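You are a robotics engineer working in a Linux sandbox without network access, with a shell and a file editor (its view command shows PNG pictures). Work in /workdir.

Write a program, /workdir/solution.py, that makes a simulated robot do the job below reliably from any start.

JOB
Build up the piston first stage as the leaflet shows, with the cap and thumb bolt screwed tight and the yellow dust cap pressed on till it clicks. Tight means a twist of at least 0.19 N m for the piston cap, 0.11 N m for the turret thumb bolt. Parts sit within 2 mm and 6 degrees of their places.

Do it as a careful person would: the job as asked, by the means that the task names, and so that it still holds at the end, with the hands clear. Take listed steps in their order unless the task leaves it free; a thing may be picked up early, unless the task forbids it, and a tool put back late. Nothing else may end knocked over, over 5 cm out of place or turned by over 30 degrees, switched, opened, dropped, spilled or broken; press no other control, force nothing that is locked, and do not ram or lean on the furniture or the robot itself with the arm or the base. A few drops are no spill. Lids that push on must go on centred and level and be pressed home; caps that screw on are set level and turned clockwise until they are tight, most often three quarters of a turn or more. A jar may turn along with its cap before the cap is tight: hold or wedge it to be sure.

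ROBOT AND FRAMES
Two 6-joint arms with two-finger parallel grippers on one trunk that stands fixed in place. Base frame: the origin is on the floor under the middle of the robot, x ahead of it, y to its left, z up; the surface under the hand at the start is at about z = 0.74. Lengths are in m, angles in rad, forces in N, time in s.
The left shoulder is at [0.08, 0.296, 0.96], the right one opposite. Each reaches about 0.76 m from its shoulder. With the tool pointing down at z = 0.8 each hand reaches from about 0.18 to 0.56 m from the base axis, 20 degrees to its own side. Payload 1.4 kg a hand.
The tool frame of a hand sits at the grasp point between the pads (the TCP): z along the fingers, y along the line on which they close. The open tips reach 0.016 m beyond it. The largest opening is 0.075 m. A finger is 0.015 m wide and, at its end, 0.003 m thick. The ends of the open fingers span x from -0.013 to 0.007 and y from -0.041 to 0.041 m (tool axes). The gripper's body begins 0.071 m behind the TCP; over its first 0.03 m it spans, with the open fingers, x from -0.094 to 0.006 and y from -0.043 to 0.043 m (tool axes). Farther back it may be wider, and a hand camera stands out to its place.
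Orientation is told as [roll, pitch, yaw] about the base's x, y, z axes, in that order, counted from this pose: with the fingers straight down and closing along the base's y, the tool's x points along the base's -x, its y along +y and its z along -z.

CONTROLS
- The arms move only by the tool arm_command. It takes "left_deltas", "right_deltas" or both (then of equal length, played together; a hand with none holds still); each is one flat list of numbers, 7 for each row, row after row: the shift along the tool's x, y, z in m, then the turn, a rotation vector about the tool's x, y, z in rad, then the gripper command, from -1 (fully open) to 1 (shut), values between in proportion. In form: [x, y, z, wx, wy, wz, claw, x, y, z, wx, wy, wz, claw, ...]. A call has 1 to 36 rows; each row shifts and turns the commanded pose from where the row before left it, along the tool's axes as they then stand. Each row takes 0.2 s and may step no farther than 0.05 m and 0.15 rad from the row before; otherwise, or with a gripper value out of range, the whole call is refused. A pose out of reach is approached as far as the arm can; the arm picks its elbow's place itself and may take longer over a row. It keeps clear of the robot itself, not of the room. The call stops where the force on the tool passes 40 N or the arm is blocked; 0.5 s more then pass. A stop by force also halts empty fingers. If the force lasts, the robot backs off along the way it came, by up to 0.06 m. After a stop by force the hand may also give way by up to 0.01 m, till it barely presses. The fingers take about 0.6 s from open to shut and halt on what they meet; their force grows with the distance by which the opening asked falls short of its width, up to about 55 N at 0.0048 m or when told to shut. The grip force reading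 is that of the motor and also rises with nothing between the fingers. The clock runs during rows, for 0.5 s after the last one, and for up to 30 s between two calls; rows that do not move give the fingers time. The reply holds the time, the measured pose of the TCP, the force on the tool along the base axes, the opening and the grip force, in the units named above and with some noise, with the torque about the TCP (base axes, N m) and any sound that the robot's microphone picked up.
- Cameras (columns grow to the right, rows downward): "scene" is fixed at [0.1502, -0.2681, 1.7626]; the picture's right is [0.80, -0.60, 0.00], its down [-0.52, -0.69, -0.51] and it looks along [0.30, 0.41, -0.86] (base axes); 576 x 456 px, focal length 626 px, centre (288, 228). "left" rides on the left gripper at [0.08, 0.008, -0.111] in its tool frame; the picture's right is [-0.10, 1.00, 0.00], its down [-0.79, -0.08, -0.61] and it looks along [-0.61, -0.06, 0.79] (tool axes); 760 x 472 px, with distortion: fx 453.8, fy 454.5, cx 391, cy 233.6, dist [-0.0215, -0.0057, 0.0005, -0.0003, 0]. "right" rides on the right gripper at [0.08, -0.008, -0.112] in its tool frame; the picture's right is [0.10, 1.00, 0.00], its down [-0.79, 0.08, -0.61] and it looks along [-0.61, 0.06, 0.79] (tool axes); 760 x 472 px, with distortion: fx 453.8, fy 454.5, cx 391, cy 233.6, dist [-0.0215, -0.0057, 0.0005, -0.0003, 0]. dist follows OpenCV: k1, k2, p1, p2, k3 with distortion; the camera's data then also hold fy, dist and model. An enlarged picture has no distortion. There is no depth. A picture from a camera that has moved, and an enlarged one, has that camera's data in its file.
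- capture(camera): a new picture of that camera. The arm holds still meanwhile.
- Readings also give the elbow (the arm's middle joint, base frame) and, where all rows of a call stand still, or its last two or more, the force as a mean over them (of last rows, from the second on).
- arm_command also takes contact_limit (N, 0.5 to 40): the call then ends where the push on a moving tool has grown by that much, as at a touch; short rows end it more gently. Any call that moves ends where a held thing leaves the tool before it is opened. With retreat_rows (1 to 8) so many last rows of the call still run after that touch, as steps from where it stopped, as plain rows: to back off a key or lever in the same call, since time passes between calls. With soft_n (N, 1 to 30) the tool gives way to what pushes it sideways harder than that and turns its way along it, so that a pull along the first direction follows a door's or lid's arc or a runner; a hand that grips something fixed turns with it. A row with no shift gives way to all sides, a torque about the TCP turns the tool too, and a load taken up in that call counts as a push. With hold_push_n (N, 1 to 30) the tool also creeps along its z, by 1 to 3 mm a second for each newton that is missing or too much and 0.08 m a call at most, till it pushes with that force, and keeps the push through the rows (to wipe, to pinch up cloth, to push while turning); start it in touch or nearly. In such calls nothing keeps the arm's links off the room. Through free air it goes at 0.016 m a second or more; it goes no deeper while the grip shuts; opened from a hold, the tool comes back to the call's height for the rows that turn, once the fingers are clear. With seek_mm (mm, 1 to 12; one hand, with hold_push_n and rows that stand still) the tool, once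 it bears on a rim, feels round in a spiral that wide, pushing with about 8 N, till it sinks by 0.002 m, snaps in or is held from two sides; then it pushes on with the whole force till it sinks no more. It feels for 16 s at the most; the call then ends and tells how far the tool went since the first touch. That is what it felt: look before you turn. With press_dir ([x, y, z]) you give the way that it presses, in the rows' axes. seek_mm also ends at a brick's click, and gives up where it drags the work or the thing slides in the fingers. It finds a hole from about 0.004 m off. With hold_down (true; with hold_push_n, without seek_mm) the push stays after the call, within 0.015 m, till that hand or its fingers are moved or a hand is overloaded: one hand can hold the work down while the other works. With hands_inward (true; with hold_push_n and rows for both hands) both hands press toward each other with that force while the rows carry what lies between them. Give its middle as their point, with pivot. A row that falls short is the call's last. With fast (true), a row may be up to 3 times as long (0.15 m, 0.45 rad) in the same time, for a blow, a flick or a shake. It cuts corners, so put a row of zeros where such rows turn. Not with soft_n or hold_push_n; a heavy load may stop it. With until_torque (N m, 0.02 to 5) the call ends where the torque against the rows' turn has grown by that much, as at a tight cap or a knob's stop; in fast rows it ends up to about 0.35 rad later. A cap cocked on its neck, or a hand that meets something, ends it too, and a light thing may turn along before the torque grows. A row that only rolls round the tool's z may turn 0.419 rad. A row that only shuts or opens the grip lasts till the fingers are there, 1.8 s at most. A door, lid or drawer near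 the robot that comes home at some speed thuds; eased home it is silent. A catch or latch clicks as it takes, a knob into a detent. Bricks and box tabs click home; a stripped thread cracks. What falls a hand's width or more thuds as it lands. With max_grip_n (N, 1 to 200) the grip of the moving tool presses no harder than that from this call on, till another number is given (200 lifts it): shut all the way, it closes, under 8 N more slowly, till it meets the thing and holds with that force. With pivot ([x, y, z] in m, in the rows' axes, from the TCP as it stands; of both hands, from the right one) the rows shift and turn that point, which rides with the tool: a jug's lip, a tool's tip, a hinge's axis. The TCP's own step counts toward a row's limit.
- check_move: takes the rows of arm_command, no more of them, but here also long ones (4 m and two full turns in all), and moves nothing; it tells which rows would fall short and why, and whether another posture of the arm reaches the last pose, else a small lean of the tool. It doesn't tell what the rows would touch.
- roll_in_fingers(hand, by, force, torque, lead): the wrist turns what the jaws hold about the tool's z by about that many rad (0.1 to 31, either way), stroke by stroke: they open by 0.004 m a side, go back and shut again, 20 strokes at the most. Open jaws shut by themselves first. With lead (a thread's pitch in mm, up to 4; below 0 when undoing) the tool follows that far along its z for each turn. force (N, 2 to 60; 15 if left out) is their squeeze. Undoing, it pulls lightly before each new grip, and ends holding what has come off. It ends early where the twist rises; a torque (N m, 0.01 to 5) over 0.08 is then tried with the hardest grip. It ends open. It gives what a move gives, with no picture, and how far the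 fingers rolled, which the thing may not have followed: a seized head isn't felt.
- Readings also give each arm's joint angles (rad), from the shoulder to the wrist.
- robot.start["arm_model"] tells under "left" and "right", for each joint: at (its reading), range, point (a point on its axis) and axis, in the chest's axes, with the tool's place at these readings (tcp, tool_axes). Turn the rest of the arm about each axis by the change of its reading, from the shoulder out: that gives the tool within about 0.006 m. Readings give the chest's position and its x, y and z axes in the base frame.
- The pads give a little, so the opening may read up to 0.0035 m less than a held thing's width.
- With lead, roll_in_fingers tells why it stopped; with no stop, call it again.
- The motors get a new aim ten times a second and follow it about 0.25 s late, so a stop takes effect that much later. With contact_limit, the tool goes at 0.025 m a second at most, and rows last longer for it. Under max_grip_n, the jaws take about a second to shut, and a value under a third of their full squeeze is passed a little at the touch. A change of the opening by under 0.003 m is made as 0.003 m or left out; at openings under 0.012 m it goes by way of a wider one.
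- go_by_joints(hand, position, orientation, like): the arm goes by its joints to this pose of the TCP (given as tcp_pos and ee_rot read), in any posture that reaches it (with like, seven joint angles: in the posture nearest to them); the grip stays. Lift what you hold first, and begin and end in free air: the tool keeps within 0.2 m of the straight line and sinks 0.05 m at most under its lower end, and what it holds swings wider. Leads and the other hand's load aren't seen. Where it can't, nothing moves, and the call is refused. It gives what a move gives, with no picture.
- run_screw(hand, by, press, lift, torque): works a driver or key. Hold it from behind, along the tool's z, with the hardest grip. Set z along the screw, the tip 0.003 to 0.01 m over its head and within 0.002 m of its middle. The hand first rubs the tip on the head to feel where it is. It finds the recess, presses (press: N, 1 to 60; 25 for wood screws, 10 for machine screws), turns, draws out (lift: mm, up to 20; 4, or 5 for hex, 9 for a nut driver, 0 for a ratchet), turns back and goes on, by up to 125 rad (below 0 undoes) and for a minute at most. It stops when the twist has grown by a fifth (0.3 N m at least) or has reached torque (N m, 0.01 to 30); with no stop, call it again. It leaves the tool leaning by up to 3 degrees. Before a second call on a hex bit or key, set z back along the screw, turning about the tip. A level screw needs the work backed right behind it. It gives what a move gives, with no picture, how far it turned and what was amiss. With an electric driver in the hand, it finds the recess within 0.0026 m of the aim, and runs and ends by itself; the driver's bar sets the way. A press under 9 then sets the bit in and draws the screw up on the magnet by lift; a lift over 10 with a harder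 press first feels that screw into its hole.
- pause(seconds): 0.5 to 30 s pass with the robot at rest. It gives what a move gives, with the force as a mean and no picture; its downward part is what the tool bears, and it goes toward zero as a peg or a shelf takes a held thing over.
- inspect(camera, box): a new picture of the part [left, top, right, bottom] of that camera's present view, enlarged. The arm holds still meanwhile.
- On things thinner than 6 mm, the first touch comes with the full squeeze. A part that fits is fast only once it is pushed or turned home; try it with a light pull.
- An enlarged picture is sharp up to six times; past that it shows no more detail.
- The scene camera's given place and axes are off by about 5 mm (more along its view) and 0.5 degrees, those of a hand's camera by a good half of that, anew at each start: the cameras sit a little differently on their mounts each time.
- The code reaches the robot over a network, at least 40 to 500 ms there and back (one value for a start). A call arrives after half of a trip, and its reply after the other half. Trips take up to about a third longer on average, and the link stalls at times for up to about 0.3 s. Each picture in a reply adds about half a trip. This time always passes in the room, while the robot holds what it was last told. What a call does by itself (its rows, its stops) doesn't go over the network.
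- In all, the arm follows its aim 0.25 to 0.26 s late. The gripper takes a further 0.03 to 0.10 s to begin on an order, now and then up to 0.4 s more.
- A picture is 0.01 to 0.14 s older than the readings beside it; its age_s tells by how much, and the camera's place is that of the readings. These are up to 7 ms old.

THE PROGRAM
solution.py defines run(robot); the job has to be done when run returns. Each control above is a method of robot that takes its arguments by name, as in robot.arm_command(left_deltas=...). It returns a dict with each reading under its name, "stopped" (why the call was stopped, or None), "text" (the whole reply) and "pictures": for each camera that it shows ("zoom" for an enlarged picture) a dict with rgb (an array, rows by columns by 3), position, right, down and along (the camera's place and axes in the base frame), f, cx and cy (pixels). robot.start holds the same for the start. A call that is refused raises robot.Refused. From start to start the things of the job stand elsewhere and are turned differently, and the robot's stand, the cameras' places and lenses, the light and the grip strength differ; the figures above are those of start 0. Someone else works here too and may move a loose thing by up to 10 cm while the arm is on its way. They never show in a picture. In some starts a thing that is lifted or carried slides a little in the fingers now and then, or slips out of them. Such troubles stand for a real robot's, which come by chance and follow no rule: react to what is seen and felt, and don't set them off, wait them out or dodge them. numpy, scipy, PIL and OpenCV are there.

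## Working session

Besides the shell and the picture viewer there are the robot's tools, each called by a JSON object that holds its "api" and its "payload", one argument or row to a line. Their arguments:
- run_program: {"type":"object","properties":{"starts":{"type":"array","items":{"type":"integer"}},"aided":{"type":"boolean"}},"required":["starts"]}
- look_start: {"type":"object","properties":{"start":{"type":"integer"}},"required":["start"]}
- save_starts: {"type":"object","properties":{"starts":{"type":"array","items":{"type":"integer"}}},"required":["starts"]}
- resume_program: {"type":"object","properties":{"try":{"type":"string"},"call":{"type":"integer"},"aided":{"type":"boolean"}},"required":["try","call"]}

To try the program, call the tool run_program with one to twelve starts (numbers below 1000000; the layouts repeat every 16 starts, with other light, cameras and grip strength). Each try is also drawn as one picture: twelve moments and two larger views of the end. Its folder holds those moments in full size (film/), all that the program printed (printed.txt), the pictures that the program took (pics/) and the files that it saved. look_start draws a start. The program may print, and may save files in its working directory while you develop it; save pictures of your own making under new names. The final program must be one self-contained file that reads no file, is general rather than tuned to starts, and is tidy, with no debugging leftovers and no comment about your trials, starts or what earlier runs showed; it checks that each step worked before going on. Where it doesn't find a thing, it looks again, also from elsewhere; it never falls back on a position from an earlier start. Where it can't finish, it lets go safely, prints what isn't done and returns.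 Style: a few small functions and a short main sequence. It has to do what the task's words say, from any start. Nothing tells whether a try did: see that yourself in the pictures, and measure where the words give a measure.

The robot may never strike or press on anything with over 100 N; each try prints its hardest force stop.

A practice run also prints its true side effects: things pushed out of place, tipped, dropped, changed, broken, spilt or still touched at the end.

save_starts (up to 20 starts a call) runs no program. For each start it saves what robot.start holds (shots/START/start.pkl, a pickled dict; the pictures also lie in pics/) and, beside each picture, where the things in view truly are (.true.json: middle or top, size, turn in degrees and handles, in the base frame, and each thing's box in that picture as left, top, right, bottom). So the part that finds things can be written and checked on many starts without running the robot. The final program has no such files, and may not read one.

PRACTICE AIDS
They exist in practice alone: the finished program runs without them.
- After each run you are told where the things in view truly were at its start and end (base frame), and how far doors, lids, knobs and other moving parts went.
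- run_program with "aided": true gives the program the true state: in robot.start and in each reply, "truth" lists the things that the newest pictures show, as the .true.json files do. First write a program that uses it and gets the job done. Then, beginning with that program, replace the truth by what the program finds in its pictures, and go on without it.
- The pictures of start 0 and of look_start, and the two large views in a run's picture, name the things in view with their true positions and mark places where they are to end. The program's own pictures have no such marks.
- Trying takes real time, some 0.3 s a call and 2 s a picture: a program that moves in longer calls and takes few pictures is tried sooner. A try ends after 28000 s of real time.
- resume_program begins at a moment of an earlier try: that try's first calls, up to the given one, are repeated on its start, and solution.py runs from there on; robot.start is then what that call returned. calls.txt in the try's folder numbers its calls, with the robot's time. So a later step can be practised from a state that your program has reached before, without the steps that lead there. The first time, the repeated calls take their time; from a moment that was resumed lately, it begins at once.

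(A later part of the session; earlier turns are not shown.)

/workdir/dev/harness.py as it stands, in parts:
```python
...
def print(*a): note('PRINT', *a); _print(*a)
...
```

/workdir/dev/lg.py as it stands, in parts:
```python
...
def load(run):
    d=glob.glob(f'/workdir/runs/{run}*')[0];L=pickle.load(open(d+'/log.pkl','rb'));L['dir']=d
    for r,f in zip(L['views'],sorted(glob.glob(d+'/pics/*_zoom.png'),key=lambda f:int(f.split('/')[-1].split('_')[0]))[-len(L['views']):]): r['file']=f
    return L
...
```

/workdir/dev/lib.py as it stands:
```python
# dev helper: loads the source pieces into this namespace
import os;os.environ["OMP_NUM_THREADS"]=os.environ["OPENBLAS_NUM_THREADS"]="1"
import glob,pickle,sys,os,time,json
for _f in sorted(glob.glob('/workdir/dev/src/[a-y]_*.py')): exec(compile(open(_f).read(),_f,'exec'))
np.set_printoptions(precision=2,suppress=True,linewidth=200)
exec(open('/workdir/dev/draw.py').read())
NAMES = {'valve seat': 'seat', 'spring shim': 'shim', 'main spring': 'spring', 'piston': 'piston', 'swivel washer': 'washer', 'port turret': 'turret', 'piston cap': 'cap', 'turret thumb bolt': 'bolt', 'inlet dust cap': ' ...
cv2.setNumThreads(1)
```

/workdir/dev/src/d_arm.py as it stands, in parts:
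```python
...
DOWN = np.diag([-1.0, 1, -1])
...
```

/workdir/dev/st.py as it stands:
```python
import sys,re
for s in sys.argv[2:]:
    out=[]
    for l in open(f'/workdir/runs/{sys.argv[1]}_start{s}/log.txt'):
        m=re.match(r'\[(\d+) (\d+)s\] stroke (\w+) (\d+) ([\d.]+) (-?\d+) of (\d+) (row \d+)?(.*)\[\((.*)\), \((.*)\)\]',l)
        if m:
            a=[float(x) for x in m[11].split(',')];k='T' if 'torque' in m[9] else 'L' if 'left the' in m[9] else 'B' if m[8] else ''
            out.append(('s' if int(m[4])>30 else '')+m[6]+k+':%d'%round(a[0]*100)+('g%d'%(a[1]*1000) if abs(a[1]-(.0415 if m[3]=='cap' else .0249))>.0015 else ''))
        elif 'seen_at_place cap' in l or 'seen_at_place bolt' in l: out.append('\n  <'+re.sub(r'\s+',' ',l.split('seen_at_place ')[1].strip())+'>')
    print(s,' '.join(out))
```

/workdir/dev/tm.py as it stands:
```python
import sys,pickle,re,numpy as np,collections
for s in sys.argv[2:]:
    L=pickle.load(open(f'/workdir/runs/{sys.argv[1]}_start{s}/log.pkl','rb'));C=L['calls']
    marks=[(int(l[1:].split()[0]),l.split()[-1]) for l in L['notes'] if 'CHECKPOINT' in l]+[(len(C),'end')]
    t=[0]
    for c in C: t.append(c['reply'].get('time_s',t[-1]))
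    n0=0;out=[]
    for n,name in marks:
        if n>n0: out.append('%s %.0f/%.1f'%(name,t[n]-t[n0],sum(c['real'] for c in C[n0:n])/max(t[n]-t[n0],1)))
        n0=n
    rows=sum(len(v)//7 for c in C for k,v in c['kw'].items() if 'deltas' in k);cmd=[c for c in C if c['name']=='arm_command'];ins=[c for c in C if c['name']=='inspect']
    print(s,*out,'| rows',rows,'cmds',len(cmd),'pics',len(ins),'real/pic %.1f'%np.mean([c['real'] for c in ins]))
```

```bash
cd /workdir; python3 dev/st.py 020 48 49 50 51 52 54 55 56 58 60 62 | cut -c1-900; python3 dev/tm.py 020 48 49 50 51 52 54 55 56 58 60 62
```

```text
48 
  <cap left 72.28 sc 0.53 true [ 0. 0. 72.]> 105:8 105:6 105:10 105:11 105:9 105:8 105:10 105:9 105:11 105:12 105:6 105:11 105:2 105:11g38 18T:1 s-0T:7 s33:70 35L:11g25 s-0T:-22 s32:59 74L:-3g13 s0T:-19 s-1T:-6 
  <cap left 68.20 sc 0.53 true [ 0. 0. 68.]> 
  <bolt left 144.37 sc 0.73 true [ 0. 0. 144.5]> 105:7 105:8 105:9 105:8 105:9 105:5 105:5 105:5 105:9 105:7 105:3 105:6 105:5 104:5 104:8 104:7 105:2 105:4 105:5 105:6 76T:-4 s3T:-14 s-0T:-16 
  <bolt left 138.22 sc 0.63 true [ 0. 0. 138.5]> s21:41 s21:39 s21:47
49 
  <cap left 72.10 sc 0.56 true [ 0. 0. 72.]> 165:7 165:9 165:8 165:9 165:7 165:9 165:7 165:6 130T:-21 s16T:-2 s34:9 110L:5g9 s33:6g39 76L:-3g0 s18T:4 s34:9 123L:1g0 s33:7g39 86T:-3 s33:5 93L:3g16 s16T:0 s33:36 104L:3g16 s33:6 19T:5 s33:52 134L:-1g0 s33:7g39 59L:0g11 s16T:-8 s33:49 17T:1 s34:47 139L:1g0 s17T:-4 s34:9 71L:-1g0 s1T:-10 s17T:-4 
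  <cap left 67.83 sc 0.68 true [ 0. 0. 68.]> 
  <bolt left 144.26 sc 0.58 true [ 0. 0. 144.5]> 119:5 120:7 120:4 120:10 119:6 120:6 120:7 120:3 120:8 120:6 120:6 120:5 120:6 120:3 120:2 120:7 120:5 120:18 120:13 119:13 119:12 120:19 40T:-9 s14T:-7 s32:22 120:18 s-0T:-9 s32:18 119:17 s17T:-7 s10T:-10 
  <bolt left 138.30 sc 0.55 true [ 0. 0. 138.5]>
50 
  <cap left 72.56 sc 0.58 true [-0. 0. 72.]> 165:4 21T:-4 s33:9 165:8 165:8 165:7 165:6 165:6 165:6 165:9 165:7 81L:2g0 s33:4 92L:0g3 s33:9 62L:0g0 s33:54 108L:3g6 s33:7g39 61L:0g7 s34:5 61L:1g6 s34:2 55L:-3g5 s34:50 110L:-1g0 s34:5 80L:5g8 s34:49 64L:4g0 s33:52 99L:-3g0 s34:6 74L:7g0 s33:51 114L:-1g0 s33:29 78L:-4g0 s33:43 65L:-1g0 s34:56 104L:4g7 s33:48 64L:2g11 s33:30 71L:1g0 s34:55 104L:3g0 s33:37 67L:0g13 s33:36 64L:1g0 s33:56 91L:-2g0 s33:53 64L:-5g7 s33:30 73L:-4g0 s33:56 104L:5g14 
  <cap right 68.60 sc 0.47 true [-0. 0. 68.]>
51 
  <cap left 71.90 sc 0.56 true [ 0. 0. 72.]> 121:7 120:8 121:6 120:5 120:11 120:5 120:7 120:6 120:6 120:7 120:5 114T:-2 s-1T:-25 s-0T:-16 
  <cap left 68.10 sc 0.55 true [ 0. 0. 68.]> 
  <bolt left 144.15 sc 0.59 true [ 0. 0. 144.5]> 120:5 120:0 120:8 120:6 120:7 120:8 120:2 120:3 120:3 120:9 120:3 120:6 120:2 121L:1g11 s37:5g0 122:2g0 122:5g0 122:3g0 121:1g0 121:1g0 122:1g0 121:-3g0 122:1g0 s37:5g0 121:2g0 s37:3g0 121:3g0 s37:6g0 121:2g0 s37:5g0 121:1g0 s37:0g0 121:0g0 s37:4g0 121:0g0 s37:1g0 121:2g0 s37:3g0 121:0g0 s36:2g0 121:7g0 s37:5g0 121:4g0 s36:5g0 121:2g0 s37:6g0 121:3g0 s36:6g0 121:2g0 s37:7g0 121:5g0 s37:4g0 121:2g0 s37:2g0 121:5g0 s37:3g0 122:3g0 s37:2g0 121:2g0 s37:1g0 
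  <bolt left 140.95 sc 0.78 true [ 1. 0. 141.5]>
52 
  <cap left 72.13 sc 0.57 true [-0. 0. 72.]> 165:9 164:10 165:8 165:5 164:6 13T:1 s33:6 16T:-1 s33:1 165:8 17T:1 s33:10 164:8 150T:-3 s34:-23g39 64L:0g0 s-0T:6 s33:51 65L:-1g10 s33:47 -0T:7 s33:20g39 59L:2g0 s33:53 3T:-2 s33:52 15T:-15 s1T:15 s35:-19g39 1T:-2 s0T:-6 s0T:-1 
  <cap left 68.17 sc 0.53 true [-0. 0. 68.]> 
  <bolt left 144.00 sc 0.66 true [ -0. 0. 144.5]> 135:5 135:3 135:5g23 135:6 135:7 135:3 135:-1 135:9 135:6 135:1 135:8 135:2 135:7 135:3 135:5 134:12 57L:5g0 s32L:2g0 s12T:7 s14L:0g0 s32:20 66T:-13 s15L:0g0 s17T:-4 s11L:-5g0 s13L:0g0 s33:8 86L:5g0 s12L:1g0 s32:13 91L:-3g0 s12L:6g0 s13L:6g0 s13T:0 s10L:-2g0 s32:16 87L:3g0 s13L:2g0 s32:11 136L:3g0 s15L:2g7 s12L:2g0 s6T:5 s17T:-8 
  <bolt left 138.40 sc 0.55 true [ -0. 0. 138.5]>
54 
  <cap left 72.06 sc 0.59 true [-0. 0. 72.]> 135:3 135:5 135:7 135:4 135:8 135:3 135:8 135:11 135:9 135:-1 85T:2 s33:34g39 71L:1g10 s3T:-6 s0T:2 
  <cap left 67.95 sc 0.50 true [-0. 0. 68.]> 
  <bolt left 144.33 sc 0.61 true [ -0. 0. 144.5]> 120:9 120:10 120:3 120:4 120:5 120:-1 120:9 120:7 120:5 120:8 120:6 120:4 120:4 120:6 120:8 120:5 120:4 120:22 62L:0g0 s13T:4 s33:27 121L:1g12 s0T:21 s13T:13 
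  <bolt left 138.35 sc 0.62 true [ -0. 0. 138.5]> s22:117 s16L:-2g0 s21:68
55 
  <cap left 72.13 sc 0.56 true [-0. 0. 72.]> 150:5 150:1 1T:1 s32:5 150:7 150:4 149:8 8T:-2 s32:10 149:4 149:5 149:9 149:27 1T:-12 s8T:-19 s10T:-6 
  <cap left 67.75 sc 0.64 true [-0. 0. 68.]> 
  <bolt left 144.18 sc 0.55 true [ -0. 0. 144.5]> 120:4 120:5 120:6 120:8 120:4 119:5 120:5 120:5 119:5 119:7 120:5 120:5 120:7 120:5 120:3 120:4 119:1 119:19 119:24 119:27 119:27 119:27 67T:-7 s3T:8 s33:71 120:27 s0T:8 s33:71 120:26 s0T:3 s0T:4 
  <bolt left 138.31 sc 0.54 true [ -0. 0. 138.5]>
56 
  <cap left 72.10 sc 0.54 true [-0. 0. 72.]> 165:5 161T:-3 s32:4 164:13 164:6 164:7 164:5 164:2 164:9 76T:-12 s1T:-6 s3T:-3 
  <cap right 68.43 sc 0.48 true [-0. 0. 68.]> 
  <bolt left 144.18 sc 0.72 true [ -0. 0. 144.5]> 120:4 120:7 120:6 120:6 120:6 120:3 120:5 120:1 120:8 120:7 120:4 120:7 120:9 120:6 120:7 120:5 120:6 120:21 116L:-3g0 s1T:-1 s33:46 120:29 119:27 119:25 120:24 s33:45 121L:0g6 s33:46 120:27 s5T:-12 s33:51 120:31 s33:47 120:23 s33:50 120:30 s33:51 120:30 s33:45 120:29 s33:43 120:23 s33:50 120:26 s33:44 120:23 s34:42 120:24 s33:43 120:26 s33:41 120:29 s33:53 120:23 s33:45 120:21 s33:46 120:24 s33:49 109L:4g0 
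  <bolt left 138.13 sc 0.64 true [ -0. 0. 138.5]>
58 
  <cap left 72.00 sc 0.63 true [ 0. 0. 72.]> 165:6 164:7 165:7 165:9 165:4 165:8 165:8 165:5 121T:2 s34:72 143L:4g22 s-0T:-5 s-0T:-10 
  <cap left 67.93 sc 0.68 true [ 0. 0. 68.]> 
  <bolt left 144.11 sc 0.65 true [ 0. 0. 144.5]> 165:10 165:8 165:5 165:8 165:7 165:8 165:5 165:7 165:5 165:2 165:3 165:5 165:12 137L:-2g0 s1T:-3 s0T:-2 
  <bolt left 138.25 sc 0.66 true [ 0. 0. 138.5]>
60 
  <cap left 72.10 sc 0.54 true [ 0. 0. 72.]> 165:6 165:4 165:8 165:4 164:7 165:9 165:5 165:10 111T:-19 s1T:-9 s3T:-17 
  <cap left 68.18 sc 0.55 true [ 0. 0. 68.]> 
  <bolt left 144.04 sc 0.65 true [ 0. 0. 144.5]> 165:6 165:5 165:5 164:0 165:0 165:7 165:4 164:3 165:4 164:4 164:5 164:4 164:7 147L:4g0 s33:31 79L:4g0 s33:40 156L:-3g0 s32:35 88L:7g0 s30T:-3 s34:39 161L:-3g0 s33:42 164:24 s33:42 159L:2g0 s8T:-6 s33:37 136L:-1g0 s32:39 164:20 s32:36 110L:0g0 s33:34 164:17 s33:38 164:20 s33:32 164:21 s33:38 164:19 s33:39 164:21 s33:34 164:18 s32:39 164:21 s33:36 163:17 s32:39 164:22 s32:35 163:15 s32:36 164:19 s32:38 164:15 s9T:-1 s7T:-5 
  <bolt left 138.28 sc 0.62 true [ -1. 0. 138.5]> s21:42 s6T:-3 s22:38
62 
  <cap left 72.21 sc 0.55 true [ 0. 0. 72.]> 165:4 165:7 165:0 165:6 165:7 165:7 165:9 165:12 113T:-15 s2T:-2 s33:73 5T:-4 s-1T:5 s34:69 70L:0g22 s-0T:9 s33L:0g0 s33:75 1T:13 s31L:0g0 s0T:4 s33:81 65L:0g0 s-0T:4 s33:79 103L:5g0 s-0T:-5 s32L:-3g0 s-0T:2 s33:72 60L:-3g0 s-1T:2 s34:75 130L:-2g0 s-1T:-6 s33:65 1T:10 s34:-32g39 165:35 s33:64 36T:-6 s-0T:-6 s34:-13g37 3T:9 s33:5 104L:2g0 s-1T:-2 s33:57 0T:10 s0T:-10 s33:64 4T:2 s-0T:-3 s33:62 75L:-1g9 s-0T:-2 s33:67 0T:9 s33:67 109L:-1g0 
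  <cap left 67.89 sc 0.64 true [ 0. 0. 68.]>
48 setup 71/3.0 seat 88/2.6 shim 60/3.2 spring 55/2.7 piston 43/3.2 cap 351/6.4 washer 50/4.1 turret 58/3.8 bolt 359/5.7 dust 100/2.6 end 5/1.3 | rows 3733 cmds 491 pics 223 real/pic 2.1
49 setup 78/3.1 seat 107/2.5 shim 81/3.7 spring 50/3.6 piston 136/7.9 cap 583/6.7 washer 54/2.8 turret 60/2.0 bolt 465/5.4 | rows 4818 cmds 568 pics 234 real/pic 2.3
50 setup 74/2.9 seat 53/2.8 shim 75/3.5 spring 44/2.9 piston 148/2.8 end 818/6.5 | rows 3934 cmds 430 pics 167 real/pic 2.0
51 setup 71/3.2 seat 101/2.5 shim 52/3.2 spring 120/2.4 piston 72/3.6 cap 311/5.6 washer 50/4.0 turret 171/3.2 end 832/5.7 | rows 5398 cmds 649 pics 229 real/pic 2.1
52 setup 69/3.2 seat 91/2.4 shim 58/3.6 spring 83/3.5 piston 49/4.2 cap 437/7.2 washer 45/4.3 turret 57/3.6 bolt 630/5.9 | rows 4817 cmds 574 pics 209 real/pic 2.2
54 setup 86/3.0 seat 87/2.4 shim 53/3.2 spring 64/2.5 piston 58/4.0 cap 284/6.0 washer 58/4.1 turret 62/3.5 bolt 444/6.0 | rows 3326 cmds 418 pics 219 real/pic 2.6
55 setup 91/2.9 seat 50/2.5 shim 50/3.0 spring 121/2.6 piston 76/3.7 cap 317/6.7 washer 64/3.7 turret 50/4.1 bolt 463/5.9 | rows 3646 cmds 435 pics 218 real/pic 2.5
56 setup 64/3.0 seat 88/2.5 shim 52/2.8 spring 50/3.1 piston 65/2.8 cap 266/6.9 washer 48/3.7 turret 47/3.3 end 946/5.8 | rows 5069 cmds 586 pics 229 real/pic 1.8
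58 setup 70/3.1 seat 201/2.3 shim 54/3.2 spring 45/3.9 piston 108/5.3 cap 245/6.5 washer 48/3.9 turret 54/4.2 bolt 296/6.0 end 42/2.7 | rows 3607 cmds 399 pics 231 real/pic 2.0
60 setup 90/2.8 seat 51/2.7 shim 53/3.2 spring 54/2.8 piston 71/2.9 cap 280/6.3 washer 72/3.6 turret 80/2.8 bolt 1103/7.2 | rows 5161 cmds 543 pics 217 real/pic 2.4
62 setup 70/3.1 seat 50/2.9 shim 37/3.0 spring 61/2.6 piston 64/3.9 end 678/7.3 | rows 3433 cmds 383 pics 163 real/pic 1.9
```

```bash
cd /workdir/dev; cat > t24.py <<'E'
from lg import *
run,name=sys.argv[1],sys.argv[2]
L=load(run)
st=[int(l[1:].split()[0]) for l in L['notes'] if 'stroke '+name in l]
a,b=int(sys.argv[3]),int(sys.argv[4])
B=L['B']
for c in L['calls'][st[a]-4:st[b]]:
    r=c['reply']
    k=[k for k in c['kw'] if 'deltas' in k]
    if not k: continue
    h=k[0].split('_')[0]
    R=Rotation.from_euler('xyz',r[h+'_ee_rot']).as_matrix()@DOWN
    print(c['n'],r['time_s'],h,len(c['kw'][k[0]])//7,(np.array(r[h+'_tcp_pos'])-B)*1000,'z',R[:,2],'F',r[h+'_wrist_force'],'T',r[h+'_wrist_torque'],'gap %.1f'%(r[h+'_grip_width']*1000),r[h+'_finger_force'],(r['stopped'] or '')[:40])
E
python3 t24.py 020_start51 bolt 11 16; grep "plan bolt" ../runs/020_start51/log.txt; ls ../runs/020_start51 ../runs/020_start51/film
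```

```text
681 1169.1 left 1 [ -4.8  -4.6 173.9] z [ 0.76  0.42 -0.5 ] F [0.1, 0.8, 0.9] T [0.01, 0.02, 0.0] gap 24.9 15.9 
682 1175.3 left 18 [  0.6   8.9 176.2] z [-0.01 -0.87 -0.49] F [-7.1, 0.1, -1.7] T [0.04, -0.13, 0.06] gap 24.9 16.0 
683 1176.1 left 1 [  0.5   8.9 176.6] z [-0.02 -0.87 -0.49] F [-2.6, -0.4, -0.2] T [0.02, -0.07, 0.03] gap 36.9 0.1 
684 1180.3 left 18 [ -4.6  -5.2 174.4] z [ 0.76  0.42 -0.5 ] F [-2.3, 2.9, -1.1] T [-0.04, 0.02, -0.03] gap 36.9 0.1 
685 1181.9 left 1 [ -4.3  -4.5 174. ] z [ 0.76  0.42 -0.5 ] F [-1.9, 3.9, 0.8] T [-0.04, -0.08, -0.03] gap 24.5 15.4 
686 1186.6 left 18 [  0.4   8.7 176.8] z [-0.01 -0.87 -0.49] F [-5.5, -0.2, 0.5] T [0.01, -0.06, 0.02] gap 24.5 15.2 
687 1187.6 left 1 [  0.3   8.6 177.2] z [-0.01 -0.87 -0.49] F [-3.1, 0.4, -0.4] T [0.01, -0.09, 0.01] gap 37.6 0.0 
688 1191.8 left 18 [ -4.1  -6.6 175.4] z [ 0.76  0.41 -0.5 ] F [0.7, -0.2, 0.2] T [0.05, 0.03, -0.01] gap 37.6 0.1 
689 1193.7 left 1 [ -5.   -4.9 174.5] z [ 0.76  0.42 -0.5 ] F [-1.9, 1.4, 0.0] T [-0.07, -0.02, -0.05] gap 24.5 15.3 
690 1199.0 left 18 [  0.6   7.3 180.7] z [-0.02 -0.88 -0.48] F [-2.2, 0.2, 0.1] T [0.0, -0.01, 0.01] gap 11.8 0.1 stopped in row 18 (left hand): the held 
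691 1200.0 left 1 [  0.6   6.6 181.4] z [-0.02 -0.88 -0.48] F [0.4, -0.2, -0.3] T [-0.04, 0.0, 0.01] gap 36.9 0.0 
692 1204.2 left 18 [-16.3 -12.8 173.8] z [ 0.75  0.41 -0.52] F [-1.2, 3.4, -1.1] T [-0.01, 0.0, -0.01] gap 36.9 0.0 
693 1206.0 left 1 [-18.4 -14.3 173.2] z [ 0.75  0.41 -0.52] F [-1.5, 2.1, -0.4] T [-0.05, -0.02, -0.02] gap 0.6 0.0 
694 1212.6 left 30 [-19.9 -12.6 168.1] z [ 0.85 -0.09 -0.52] F [2.1, -2.5, 0.0] T [-0.01, 0.07, 0.05] gap 0.6 0.0 
695 1213.7 left 1 [-23.7 -25.7 171.9] z [ 0.85 -0.15 -0.51] F [0.0, -3.2, 1.3] T [0.02, 0.03, -0.04] gap 37.2 0.0 
696 1215.7 left 7 [-15.7 -12.4 173.1] z [ 0.75  0.41 -0.52] F [-0.9, 2.5, 0.4] T [-0.02, 0.01, 0.0] gap 37.4 0.0 
697 1218.5 left 1 [-18.3 -12.9 173.7] z [ 0.75  0.41 -0.51] F [0.1, 0.7, 1.0] T [0.01, 0.05, 0.04] gap 0.0 8.0 
698 1223.1 left 18 [-13.9   2.1 176.1] z [-0.03 -0.87 -0.49] F [-1.3, -0.2, 0.2] T [0.0, -0.01, 0.02] gap 0.0 7.9 
699 1224.3 left 1 [-27.2   0.1 179.6] z [-0.08 -0.88 -0.46] F [-5.2, -0.6, 1.7] T [-0.02, -0.01, -0.01] gap 36.9 0.1 
700 1228.5 left 18 [-16.4 -12.8 171.9] z [ 0.76  0.41 -0.51] F [-2.9, 3.1, -0.1] T [-0.04, -0.01, -0.03] gap 37.0 0.0 
701 1231.3 left 1 [-18.4 -13.6 173.4] z [ 0.75  0.41 -0.51] F [0.8, -1.5, 0.9] T [0.06, 0.04, 0.01] gap 0.4 0.0 
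702 1236.0 left 18 [-15.1   2.1 176.2] z [-0.03 -0.87 -0.48] F [-4.7, 0.5, -0.5] T [0.01, -0.03, 0.05] gap 0.4 0.0 
703 1237.0 left 1 [-23.9  -1.3 179.9] z [-0.07 -0.89 -0.45] F [-4.7, 0.0, 0.7] T [-0.06, 0.01, -0.04] gap 37.2 0.0 
704 1241.2 left 18 [-16.3 -13.4 172.5] z [ 0.76  0.4  -0.52] F [-1.2, 2.8, -0.8] T [-0.03, 0.01, 0.03] gap 37.4 0.1 
[589 948s] plan bolt left lean -38 w 25 cost 0.36 None
../runs/020_start51:
calls.txt
ck_cap.pkl
ck_piston.pkl
ck_seat.pkl
ck_setup.pkl
ck_shim.pkl
ck_spring.pkl
ck_turret.pkl
ck_washer.pkl
film
film.png
log.pkl
log.txt
pics
printed.txt
solution.py

../runs/020_start51/film:
00_0s.png
01_50s.png
02_97s.png
03_162s.png
04_254s.png
05_388s.png
06_629s.png
07_782s.png
08_963s.png
09_1192s.png
10_1476s.png
11_1780s.png
```

```bash
cd /workdir; for s in 48 49 50 51 52 54 55 56 58 62; do echo "== $s"; grep -v "settle\|creep\|station\|stroke\|torque grew" runs/020_start$s/log.txt | grep -B3 -A1 "PRINT" | grep -v "^--" | cut -c1-170 | head -40; done
```

```text
== 48
== 49
[111 78s] CHECKPOINT setup
[111 78s] plan cap left lean 112 w 43 cost 2.03 (array([-16.01, 258.99,  21.55]), array([-0.71, -0.71,  0.  ]))
[115 93s]   recognise cap 0.52 [-167.  143.   22.] [-0.79 -0.62  0.01] err [-4.   3.2  1. ]
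[115 93s] PRINT trying again: the cap lies at another angle
[115 93s] plan cap left lean 98 w 43 cost 1.95 (array([-16.01, 258.99,  21.55]), array([-0.71, -0.71,  0.  ]))
                     ^^^^^^^^^^^^^^^^^^^^^^^^^^^^^^
RuntimeError: too long

[804 1615s] PRINT EXC RuntimeError('too long')
                     ^^^^^^^^^^^^^^^^^^^^^^^^^^^^^^
== 50
[230 286s] set_down piston
[230 286s] plan piston left lean -68 w 33 cost 0.55 None
[234 296s]   recognise piston 0.68 [-112.   68.   11.] [-0.77 -0.56  0.31] err [-1.9  0.5 -0.7]
[234 296s] PRINT trying again: the piston lies at another angle
[234 296s] plan piston left lean -52 w 33 cost 0.38 None
[239 306s]   recognise piston 0.56 [-112.   66.   10.] [-0.77 -0.56  0.31] err [-1.7 -1.3 -1.8]
[243 314s] pick gap 32.40 of 32.90
[244 316s]   ! stopped in row 5 (left hand): the held thing left the tool; the commanded pose is now the measured one
[244 316s] PRINT trying again: stopped in row 5 (left hand): the held thing left the tool; the commanded pose is now the measured one
[246 318s] put_away piston
[590 1193s]   ! stopped in row 17 (right hand): the held thing left the tool; the commanded pose is now the measured one
[597 1205s]   ! the left forearm leant on something, up to 9 N
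[599 1206s] seen_at_place cap right 68.60 sc 0.47 true [-0.  0. 68.]
[599 1206s] PRINT the cap is not screwed home; not done: cap, washer, turret, bolt, dust
[600 1212s] real 6590.41 cpu 72.58
== 51
[201 224s] CHECKPOINT shim
[201 224s] plan spring left lean -75 w 27 cost 1.08 None
[205 234s]   recognise spring 0.21 [-196.   70.    1.] [0.99 0.11 0.01] err [-1.7 -0.7 -1. ]
[205 234s] PRINT trying again: the spring lies at another angle
[205 234s] plan spring right lean 68 w 27 cost 1.93 None
[209 246s]   recognise spring 0.30 [-195.   70.    3.] [-0.99 -0.1   0.  ] err [-0.5 -0.8  1.3]
[211 250s]   recognise spring 0.37 [-194.   68.    4.] [-0.99 -0.11  0.03] err [ 0.3 -2.5  2.1]
[218 263s]   ! stopped in row 5 (right hand): the held thing left the tool; the commanded pose is now the measured one
[218 263s] PRINT trying again: stopped in row 5 (right hand): the held thing left the tool; the commanded pose is now the measured one
[220 269s] PRINT trying again: the spring has slipped out
[222 271s] put_away spring
[230 286s] TRUTH SURVEY spring [-209.39   93.58    3.  ] [ 0.24 -0.97  0.  ]
[230 286s] plan spring left lean -75 w 27 cost 0.89 None
[233 292s]   recognise spring 0.17 [-208.   79.    2.] [0.98 0.18 0.02] err [-2.3 -1.3 -0.8]
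[233 292s] PRINT trying again: the spring lies at another angle
[233 292s] plan spring right lean 75 w 27 cost 2.17 None
[311 416s] plan cap left lean -38 w 43 cost 0.26 None
[315 426s]   recognise cap 0.47 [-53. 245.  40.] [-0. -0.  1.] err [-3.   1.  -0.8]
[322 439s]   recognise cap -0.06 [-57. 239.  40.] [-0. -0.  1.] err [-6.6 -4.5 -0.9]
[322 439s] PRINT trying again: the cap is not where it was
[330 455s] TRUTH SURVEY cap [-50. 244.   0.] [0. 0. 1.]
[501 787s]   recognise turret 0.50 [-114. -260.   12.] [0.   0.01 1.  ] err [-1.  -0.1  0.6]
[505 795s]   recognise turret 0.60 [-114. -260.   11.] [0.01 0.01 1.  ] err [-1.3  0.3  0.1]
[508 800s]   ! stopped in row 5 (right hand): the held thing left the tool; the commanded pose is now the measured one
[508 800s] PRINT trying again: stopped in row 5 (right hand): the held thing left the tool; the commanded pose is now the measured one
[511 808s] PRINT trying again: the turret has slipped out
[513 811s] put_away turret
[527 838s]   recognise turret 0.34 [-115. -263.   10.] [0.01 0.   1.  ] err [-1.6 -1.6 -0.9]
[531 845s] pick gap 36.50 of 37.80
[532 848s]   ! heard: thud stopped in row 8 (right hand): the held thing left the tool; the commanded pose is now the measured one
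[532 848s] PRINT trying again: stopped in row 8 (right hand): the held thing left the tool; the commanded pose is now the measured one
[534 856s] PRINT trying again: the turret has slipped out
[536 859s] put_away turret
[634 1022s] sight 0.57 [-0.49 -0.17  0.09] yaws [-90.0] [120.0] [60.0]
[690 1199s]   ! stopped in row 18 (left hand): the held thing left the tool; the commanded pose is now the measured one
[879 1776s] seen_at_place bolt left 140.95 sc 0.78 true [  1.    0.  141.5]
[879 1776s] PRINT the bolt is not screwed home; not done: bolt, dust
[880 1780s] real 8525.42 cpu 102.75
== 52
[511 832s] CHECKPOINT washer
[511 832s] plan turret left lean -23 w 38 cost 0.26 None
[515 840s]   recognise turret 0.44 [-176.  -32.    9.] [-0.44 -0.    0.9 ] err [0.2 1.  2.1]
[515 840s] PRINT trying again: the turret lies at another angle
[515 840s] plan turret right lean 38 w 38 cost 0.29 None
[543 889s] CHECKPOINT turret
[543 889s] plan bolt left lean -30 w 25 cost 0.27 None
[547 898s]   recognise bolt 0.80 [106. 188.   6.] [ 0.93 -0.36  0.  ] err [ 2.3  0.5 -5.8]
[547 898s] PRINT trying again: the bolt lies at another angle
[547 898s] plan bolt left lean -128 w 25 cost 2.73 (array([-123.84,  -41.16,   12.55]), array([ 0.71, -0.71,  0.  ]))
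[550 902s]   recognise bolt 0.91 [100. 191.  12.] [-0.  0.  1.] err [-4.   4.4  0.4]
[550 902s] PRINT trying again: the bolt lies at another angle
[550 902s] plan bolt left lean -45 w 25 cost 0.45 None
                     ^^^^^^^^^^^^^^^^^^^^^^^^^^^^^^
RuntimeError: too long

[785 1519s] PRINT EXC RuntimeError('too long')
                     ^^^^^^^^^^^^^^^^^^^^^^^^^^^^^^
== 54
[186 226s] CHECKPOINT shim
[186 226s] plan spring left lean -68 w 27 cost 0.83 None
[190 239s]   recognise spring 0.17 [-203.  222.    1.] [1.   0.02 0.  ] err [-8.1 -2.5 -0.6]
[190 239s] PRINT trying again: the spring lies at another angle
[190 239s] plan spring left lean -82 w 27 cost 0.89 None
                     ^^^^^^^^^^^^^^^^^^^^^^^^^^^^^^
RuntimeError: too long

[639 1196s] PRINT EXC RuntimeError('too long')
                     ^^^^^^^^^^^^^^^^^^^^^^^^^^^^^^
== 55
[170 190s] CHECKPOINT shim
[170 190s] plan spring left lean -30 w 27 cost 0.23 None
[174 199s]   recognise spring -0.00 [109. 151.  14.] [ 1.   -0.06  0.  ] err [ 31.  -67.8  -0.4]
[174 199s] PRINT trying again: the spring is not where it was
[182 216s] TRUTH SURVEY spring [ 78. 219.   0.] [0. 0. 1.]
[182 216s] plan spring left lean -45 w 27 cost 0.41 None
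[185 222s]   recognise spring 0.13 [ 75. 220.  14.] [ 0. -0.  1.] err [-2.7  1.   0.1]
[187 225s]   recognise spring 0.05 [ 73. 218.  15.] [-0. -0.  1.] err [-5.2 -1.1  0.7]
[187 225s] PRINT trying again: the spring is not where it was
[195 242s] TRUTH SURVEY spring [ 78. 219.   0.] [0. 0. 1.]
                     ^^^^^^^^^^^^^^^^^^^^^^^^^^^^^^
RuntimeError: too long

[655 1282s] PRINT EXC RuntimeError('too long')
                     ^^^^^^^^^^^^^^^^^^^^^^^^^^^^^^
== 56
[109 64s] CHECKPOINT setup
[109 64s] plan cap left lean 90 w 43 cost 1.69 (array([ 33.99, 258.99,  21.55]), array([-0.71, -0.71,  0.  ]))
[113 78s]   recognise cap 0.42 [-91. 324.   9.] [-1.    0.09  0.02] err [-1.8  0.2 -0.6]
[113 78s] PRINT trying again: the cap lies at another angle
[113 78s] plan cap left lean 90 w 43 cost 1.71 (array([ 33.99, 258.99,  21.55]), array([-0.71, -0.71,  0.  ]))
[433 680s] CHECKPOINT turret
[433 680s] plan bolt right lean -15 w 25 cost 0.17 None
[437 689s]   recognise bolt 0.20 [-166. -269.   12.] [ 1.   -0.01 -0.01] err [-70.  -46.1   0.3]
[437 689s] PRINT trying again: the bolt lies at another angle
[437 689s] plan bolt right lean -68 w 25 cost 0.60 None
[440 696s]   recognise bolt 0.17 [-169. -267.   13.] [1.   0.01 0.04] err [-95.7 -53.9   1.1]
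[443 701s]   recognise bolt 0.18 [-170. -260.   14.] [0.99 0.01 0.12] err [-96.5 -47.    2. ]
[450 713s] PRINT trying again: the fingers missed the bolt
[450 713s] plan bolt right lean -52 w 25 cost 0.57 None
[453 716s]   recognise bolt 0.17 [-167. -244.   12.] [ 1.    0.01 -0.01] err [-94.4 -31.2   0.4]
[458 724s]   recognise bolt 0.06 [-164. -243.   12.] [ 1.   -0.   -0.02] err [-91.1 -30.5   0.4]
[458 724s] PRINT trying again: the bolt is not where it was
[466 738s] TRUTH SURVEY bolt [ -73.  -213.    24.5] [ 0. -0. -1.]
[486 776s] set_down bolt
[486 776s] plan bolt left lean -90 w 25 cost 0.99 None
[490 786s]   recognise bolt 0.45 [-66. 241.  13.] [ 1.   -0.02  0.02] err [-5.8  0.1 -0.1]
[490 786s] PRINT trying again: the bolt lies at another angle
[490 786s] plan bolt left lean -75 w 25 cost 0.63 None
[676 1219s]   ! stopped in row 18 (right hand): the held thing left the tool; the commanded pose is now the measured one
[808 1602s]   ! stopped in row 17 (right hand): the held thing left the tool; the commanded pose is now the measured one
[816 1616s] seen_at_place bolt left 138.13 sc 0.64 true [ -0.    0.  138.5]
[816 1616s] PRINT the bolt is not screwed home; not done: bolt, dust
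[818 1626s] real 8675.67 cpu 113.44
== 58
[110 70s] CHECKPOINT setup
[110 70s] plan cap left lean -90 w 43 cost 1.69 (array([-55.  , 281.  ,  21.55]), array([-0., -1.,  0.]))
[114 84s]   recognise cap 0.54 [-107.  276.   19.] [ 0.63  0.78 -0.01] err [-4.3 -0.1 -1.8]
[114 84s] PRINT trying again: the cap lies at another angle
[114 84s] plan cap left lean -60 w 43 cost 1.70 (array([-105.,  -50.,    0.]), array([0., 0., 1.]))
[133 126s] plan seat right lean 7 w 12 cost 2.55 None
[137 140s]   recognise seat 0.41 [-176.   29.   -0.] [ 0. -0.  1.] err [-2.7  0.4  2.8]
[141 146s]   recognise seat 0.03 [-169.   29.   -0.] [ 0. -0.  1.] err [ 3.9 -0.1  3. ]
[141 146s] PRINT trying again: the seat is not where it was
[149 162s] TRUTH SURVEY seat [-173.   29.  -11.] [0. 0. 1.]
[149 162s] plan seat right lean 7 w 12 cost 2.75 None
[152 170s]   recognise seat 0.41 [-175.   29.   -0.] [0. 0. 1.] err [-2.5  0.2  2.7]
[154 173s]   recognise seat 0.00 [-177.   29.   -0.] [0. 0. 1.] err [-4.  -0.   2.8]
[154 173s] PRINT trying again: the seat is not where it was
[162 190s] TRUTH SURVEY seat [-173.   29.  -11.] [0. 0. 1.]
[162 190s] plan seat left lean 7 w 12 cost 2.86 None
[165 198s]   recognise seat 0.44 [-177.   28.   -1.] [0. 0. 1.] err [-4.3 -0.5  2.2]
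[170 206s]   recognise seat 0.14 [-178.   29.   -0.] [0. 0. 1.] err [-5.3 -0.5  2.6]
[176 216s] PRINT trying again: the fingers missed the seat
[176 216s] plan seat right lean 23 w 12 cost 0.99 None
[280 370s] CHECKPOINT spring
[280 370s] plan piston right lean -7 w 33 cost 0.05 None
[284 380s]   recognise piston 0.52 [-113.   47.   13.] [0.08 0.95 0.3 ] err [-2.1  1.8  0.6]
[284 380s] PRINT trying again: the piston lies at another angle
[284 380s] plan piston left lean 52 w 33 cost 0.39 None
                     ^^^^^^^^^^^^^^^^^^^^^^^^^^^^^^
RuntimeError: too long

[632 1163s] PRINT EXC RuntimeError('too long')
                     ^^^^^^^^^^^^^^^^^^^^^^^^^^^^^^
== 62
[518 892s]   ! stopped in row 12 (right hand): the held thing left the tool; the commanded pose is now the measured one
[538 934s]   ! stopped in row 17 (right hand): the held thing left the tool; the commanded pose is now the measured one
[546 948s] seen_at_place cap left 67.89 sc 0.64 true [ 0.  0. 68.]
[546 948s] PRINT the cap is not screwed home; not done: cap, washer, turret, bolt, dust
[548 959s] real 5886.17 cpu 61.60
```

```bash
cd /workdir/dev; cat v1.py; cat draw.py; python3 v1.py 3 020_start51:322 020_start52:547 020_start55:185,187 020_start56:437,440 020_start58:141,170,284
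```

```text
from lg import *
ims=[]
for a in sys.argv[2:]:
    run,ns=a.split(':');L=load(run)
    for n in ns.split(','):
        ims+=[shown(L,r) for r in L['views'] if r['n']==int(n)]
cols=int(sys.argv[1]);sheet(ims,cols,size=(1824//cols,1134//cols))
def draw(view, groups, others=(), scale=1, gamma=0.75):
    im = cv2.resize((255*(view.rgb/255.)**gamma).astype(np.uint8), None, fx=scale, fy=scale, interpolation=cv2.INTER_CUBIC)
    allt=[t for g in groups for t in g]
    for g in groups:
        rows = view.outline(g, [t for t in allt if t not in g]+list(others))
        if len(rows)<2: continue
        uv, n = view.normals(rows[:,:3], rows[:,3:6]); _, ok = view.nearest_edges(uv, n, 1.2)
        for (u, v), o in zip((uv + .5) * scale - .5, ok):
            cv2.circle(im, (int(u * 16), int(v * 16)), 14, (0, 255, 0) if o > .25 else (255, 0, 255), -1, cv2.LINE_AA, 4)
    return im
def upright(view, im): return np.ascontiguousarray(im[::-1, ::-1]) if view.pose[2,1]>0 else im
def crop(v,g,others=(),W=420,H=380,text=''):
    rows=v.outline(g,others)
    uv=v.pixels(rows[:,:3]) if len(rows)>2 else v.pixels(g[0].pose[:3,3]+np.eye(3)*.02)
    c=(uv.min(0)+uv.max(0))/2;k=min(W/(np.ptp(uv[:,0])+30),H/(np.ptp(uv[:,1])+30),3)
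    im=upright(v,cv2.getRectSubPix(draw(v,[g],others,k),(W,H),tuple(map(float,c*k))))
    return label(im,text)
def label(im,text):
    for c,t in(((0,0,0),3),((255,255,0),1)): cv2.putText(im,text,(4,16),0,.5,c,t,cv2.LINE_AA)
    return im
def sheet(ims,cols,name='/workdir/m.png',size=None):
    ims=list(ims);size=size or ims[0].shape[1::-1]
    ims=[cv2.resize(i,size,interpolation=cv2.INTER_AREA) for i in ims]
    while len(ims)%cols: ims.append(ims[0]*0)
    cv2.imwrite(name,np.vstack([np.hstack(ims[i:i+cols]) for i in range(0,len(ims),cols)])[...,::-1])
def rectify(v,origin,u,w,ru,rw,k=8,gamma=.7):
    """picture on the plane origin + a*u + b*w, a in ru, b in rw (mm), with a 5 mm grid"""
    a=np.arange(ru[0],ru[1],1/k);b=np.arange(rw[1],rw[0],-1/k)
    P=np.array(origin)+MM*(a[None,:,None]*np.array(u)+b[:,None,None]*np.array(w))
    im=cv2.remap((255*(v.rgb/255.)**gamma).astype(np.uint8),v.pixels(P).astype(np.float32),None,cv2.INTER_CUBIC)
    for x in range(ru[0]//5*5,ru[1],5):
        for y in range(rw[0]//5*5,rw[1],5):
            p=(int(round((x-ru[0])*k)),int(round((rw[1]-y)*k)));cv2.drawMarker(im,p,(255,0,0),0,7 if x%10==0 and y%10==0 else 3)
            if y==rw[0]//5*5+5 and x%10==0: cv2.putText(im,str(x),(p[0]-10,p[1]+18),0,.45,(255,0,0))
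            if x==ru[0]//5*5+5 and y%10==0: cv2.putText(im,str(y),(p[0]-34,p[1]+4),0,.45,(255,0,0))
    return im
```

View /workdir/m.png

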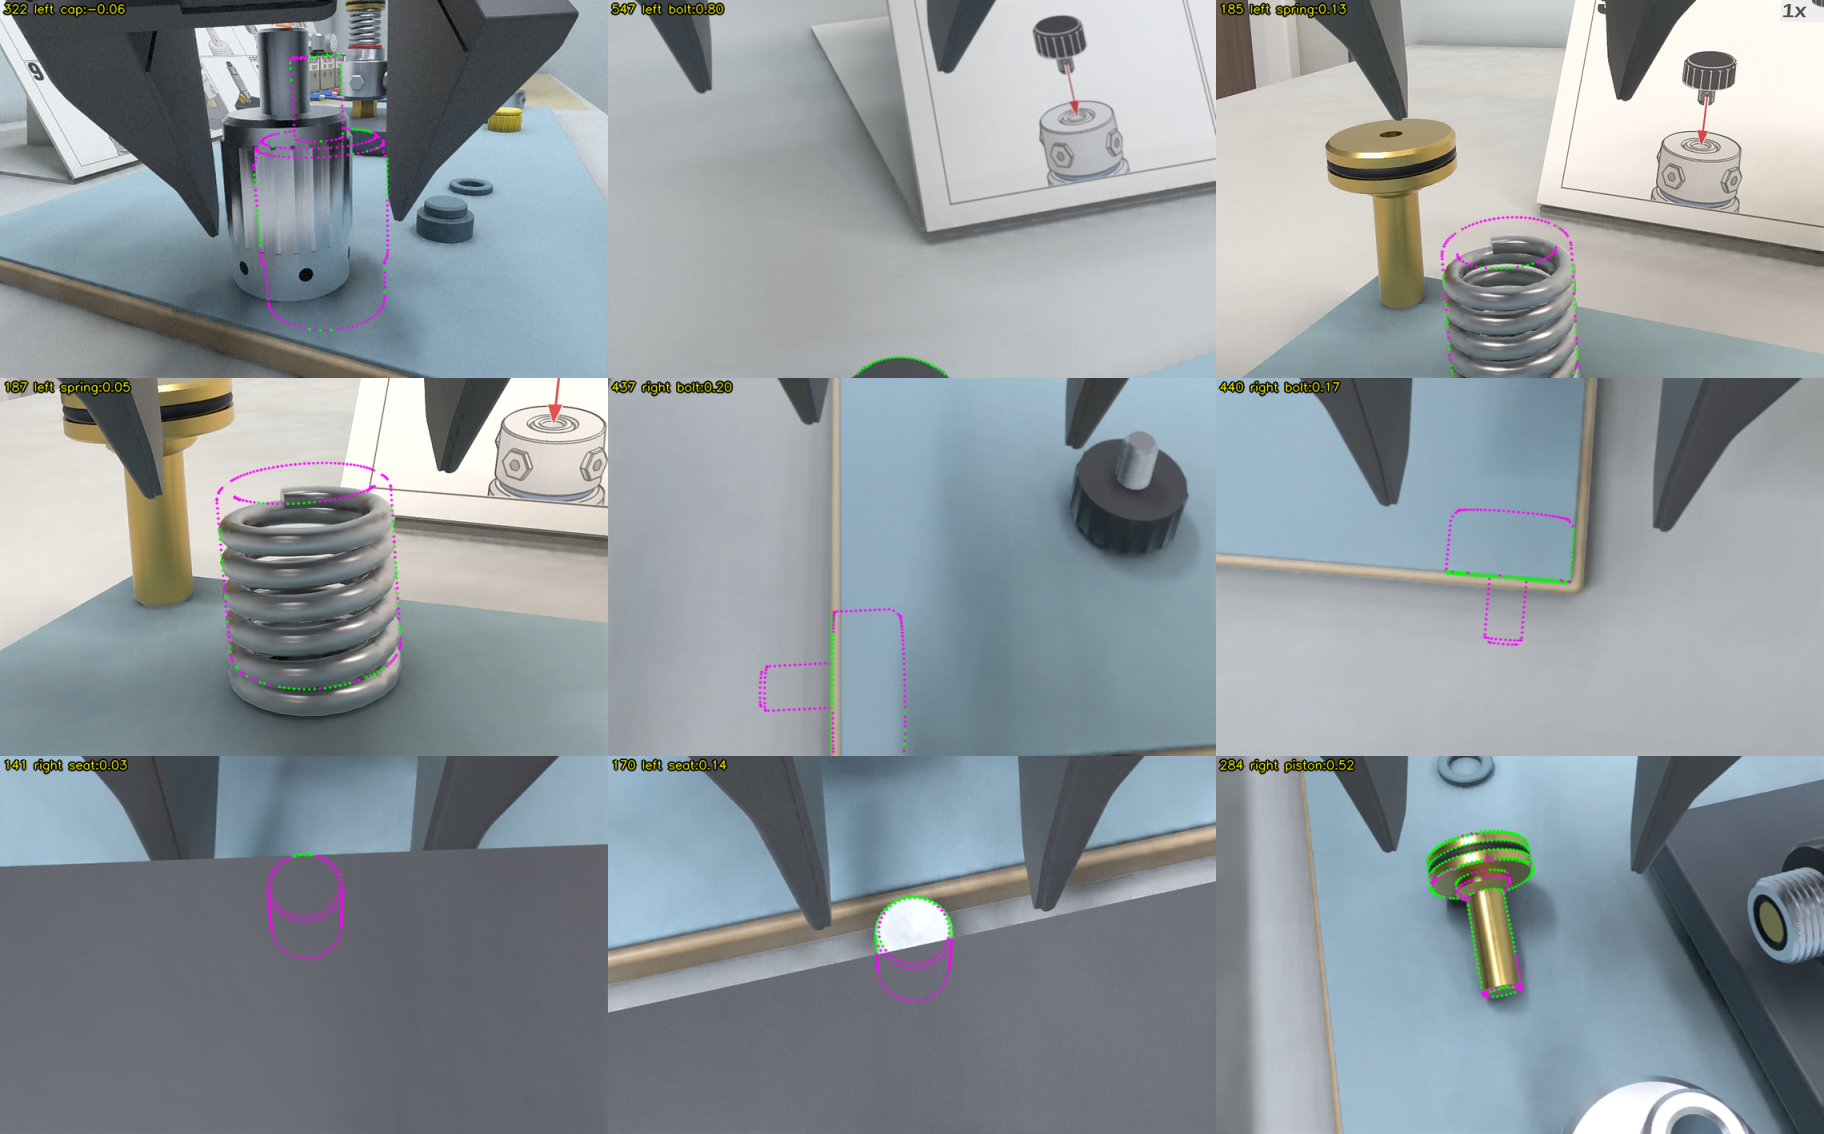

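```bash
cd /workdir/dev; tail -12 ../runs/020_start50/log.txt | cut -c1-200; grep -l "leant\|bumped\|hit " ../runs/0*/log.txt; grep -h "leant" ../runs/0*/log.txt; cat > t25.py <<'E'
from lg import *
L=load('020_start50')
B=L['B'];print(B)
for c in L['calls'][590:600]:
    r=c['reply']
    if 'left_tcp_pos' in r: print(c['n'],c['name'],[ (k,len(v)//7) for k,v in c['kw'].items() if 'deltas' in k],'L',(r['left_tcp_pos']-B)*1000,np.array(r['left_joint angles']),'elbow',(r['left_elbow']-B)*1000,'R',(r['right_tcp_pos']-B)*1000,np.array(r['right_joint angles']))
L=load('020_start58');B=L['B']
last=None
print([ (k,(np.array(t['centre'])-B)*1000,t.get('tilt')) for k,t in L['truth0'].items() if 'piston'==k])
for c in L['calls']:
    for t in c['reply'].get('truth',[]) or []:
        if t['name']=='piston':
            s=str(np.round((np.array(t['centre'])-B)*1000/3)*3)+str(t.get('tilt'))
            if s!=last and c['n']<300: print(c['n'],s)
            last=s
E
python3 t25.py; grep -v "settle\|creep" ../runs/020_start58/log.txt | sed -n 8,22p | cut -c1-150
```

```text
[574 1149s]   ! stopped in row 11 (right hand): the held thing left the tool; the commanded pose is now the measured one
[576 1153s] stroke cap 26 0.26 64 of 165 row 11 (right hand): the held thing left the tool [(-0.01, 0.0423, 23.3), (-0.05, 0.0075, 0.3)]
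[580 1165s] stroke cap 43 0.33 33 of 33  [(-0.03, 0.0423, 34.2), (0.3, 0.0414, 34.6)]
[582 1170s]   ! stopped in row 12 (right hand): the held thing left the tool; the commanded pose is now the measured one
[584 1175s] stroke cap 26 0.26 73 of 165 row 12 (right hand): the held thing left the tool [(0.04, 0.0423, 23.4), (-0.04, 0.0, 44.6)]
[588 1186s] stroke cap 43 0.33 33 of 33  [(-0.03, 0.0423, 35.0), (0.56, 0.0417, 37.0)]
[590 1193s]   ! stopped in row 17 (right hand): the held thing left the tool; the commanded pose is now the measured one
[592 1198s] stroke cap 26 0.26 104 of 165 row 17 (right hand): the held thing left the tool [(-0.03, 0.0423, 23.2), (0.05, 0.0147, 0.8)]
[597 1205s]   ! the left forearm leant on something, up to 9 N
[599 1206s] seen_at_place cap right 68.60 sc 0.47 true [-0.  0. 68.]
[599 1206s] PRINT the cap is not screwed home; not done: cap, washer, turret, bolt, dust
[600 1212s] real 6590.41 cpu 72.58
../runs/020_start50/log.txt
[597 1205s]   ! the left forearm leant on something, up to 9 N
[ 0.43 -0.03  0.75]
591 arm_command [('right_deltas', 1)] L [-149.   432.1  292.7] [-0.45 -0.17  0.    1.71  1.32  1.55 -0.01] elbow [-390.9  320.1  469.1] R [ 22.8   8.4 119.8] [0.59 0.83 0.   1.07 1.   1.58 0.35]
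592 arm_command [('right_deltas', 17)] L [-149.   432.1  292.7] [-0.45 -0.17  0.    1.71  1.32  1.55 -0.01] elbow [-390.9  320.1  469.1] R [ -4.    3.1 115.8] [ 0.66  0.78  0.    1.17  1.15  1.37 -1.37]
593 arm_command [('right_deltas', 1)] L [-149.   432.1  292.7] [-0.45 -0.17  0.    1.71  1.32  1.55 -0.01] elbow [-390.9  320.1  469.1] R [ -5.3   2.7 115.4] [ 0.66  0.78  0.    1.17  1.16  1.37 -1.38]
594 arm_command [('right_deltas', 3)] L [-149.   432.1  292.7] [-0.45 -0.17  0.    1.71  1.32  1.55 -0.01] elbow [-390.9  320.1  469.1] R [ -3.8   4.1 159.1] [ 0.66  0.77  0.    1.01  1.32  1.37 -1.38]
597 arm_command [('left_deltas', 22)] L [-208.6  -26.2  227.9] [1.35 0.21 0.   1.68 0.94 2.31 1.26] elbow [-354.   257.1  467.1] R [ -1.3   1.5 159.8] [ 0.65  0.77  0.    1.01  1.32  1.36 -1.38]
598 go_by_joints [] L [-208.4  -26.   228.2] [1.35 0.21 0.   1.68 0.94 2.31 1.26] elbow [-354.   257.1  467.1] R [ -1.3   1.6 159.9] [ 0.65  0.77  0.    1.01  1.32  1.36 -1.38]
600 arm_command [('right_deltas', 25)] L [-208.5  -26.1  228.2] [1.35 0.21 0.   1.68 0.94 2.31 1.26] elbow [-354.   257.1  467.1] R [-163.5 -371.4  294. ] [-0.45 -0.13  0.    1.67  1.41  1.58  0.01]
[('piston', array([-111.,   21.,   22.]), 0)]
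1 [-111.   21.   21.]0
174 [-111.   21.   24.]0
175 [-111.   27.   24.]19
176 [-108.   45.   12.]73
187 [-111.   45.   15.]78
188 [-111.   45.   12.]73
293 [-111.   45.   51.]73
294 [  0.   0. 144.]2
298 [  6.  -6. 132.]3
[110 70s] CHECKPOINT setup
[110 70s] plan cap left lean -90 w 43 cost 1.69 (array([-55.  , 281.  ,  21.55]), array([-0., -1.,  0.]))
[114 84s]   recognise cap 0.54 [-107.  276.   19.] [ 0.63  0.78 -0.01] err [-4.3 -0.1 -1.8]
[114 84s] PRINT trying again: the cap lies at another angle
[114 84s] plan cap left lean -60 w 43 cost 1.70 (array([-105.,  -50.,    0.]), array([0., 0., 1.]))
[117 94s]   recognise cap 0.51 [-111.  276.   18.] [ 0.63  0.78 -0.02] err [-7.8 -0.3 -3.1]
[120 100s]   recognise cap 0.57 [-111.  275.   18.] [ 0.63  0.77 -0.02] err [-8.2 -1.4 -2.9]
[123 106s] pick gap 41.00 of 42.80
[133 126s] set_down cap
[133 126s] plan seat right lean 7 w 12 cost 2.55 None
[137 140s]   recognise seat 0.41 [-176.   29.   -0.] [ 0. -0.  1.] err [-2.7  0.4  2.8]
[141 146s]   recognise seat 0.03 [-169.   29.   -0.] [ 0. -0.  1.] err [ 3.9 -0.1  3. ]
[141 146s] PRINT trying again: the seat is not where it was
[149 162s] TRUTH SURVEY seat [-173.   29.  -11.] [0. 0. 1.]
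[149 162s] plan seat right lean 7 w 12 cost 2.75 None
```

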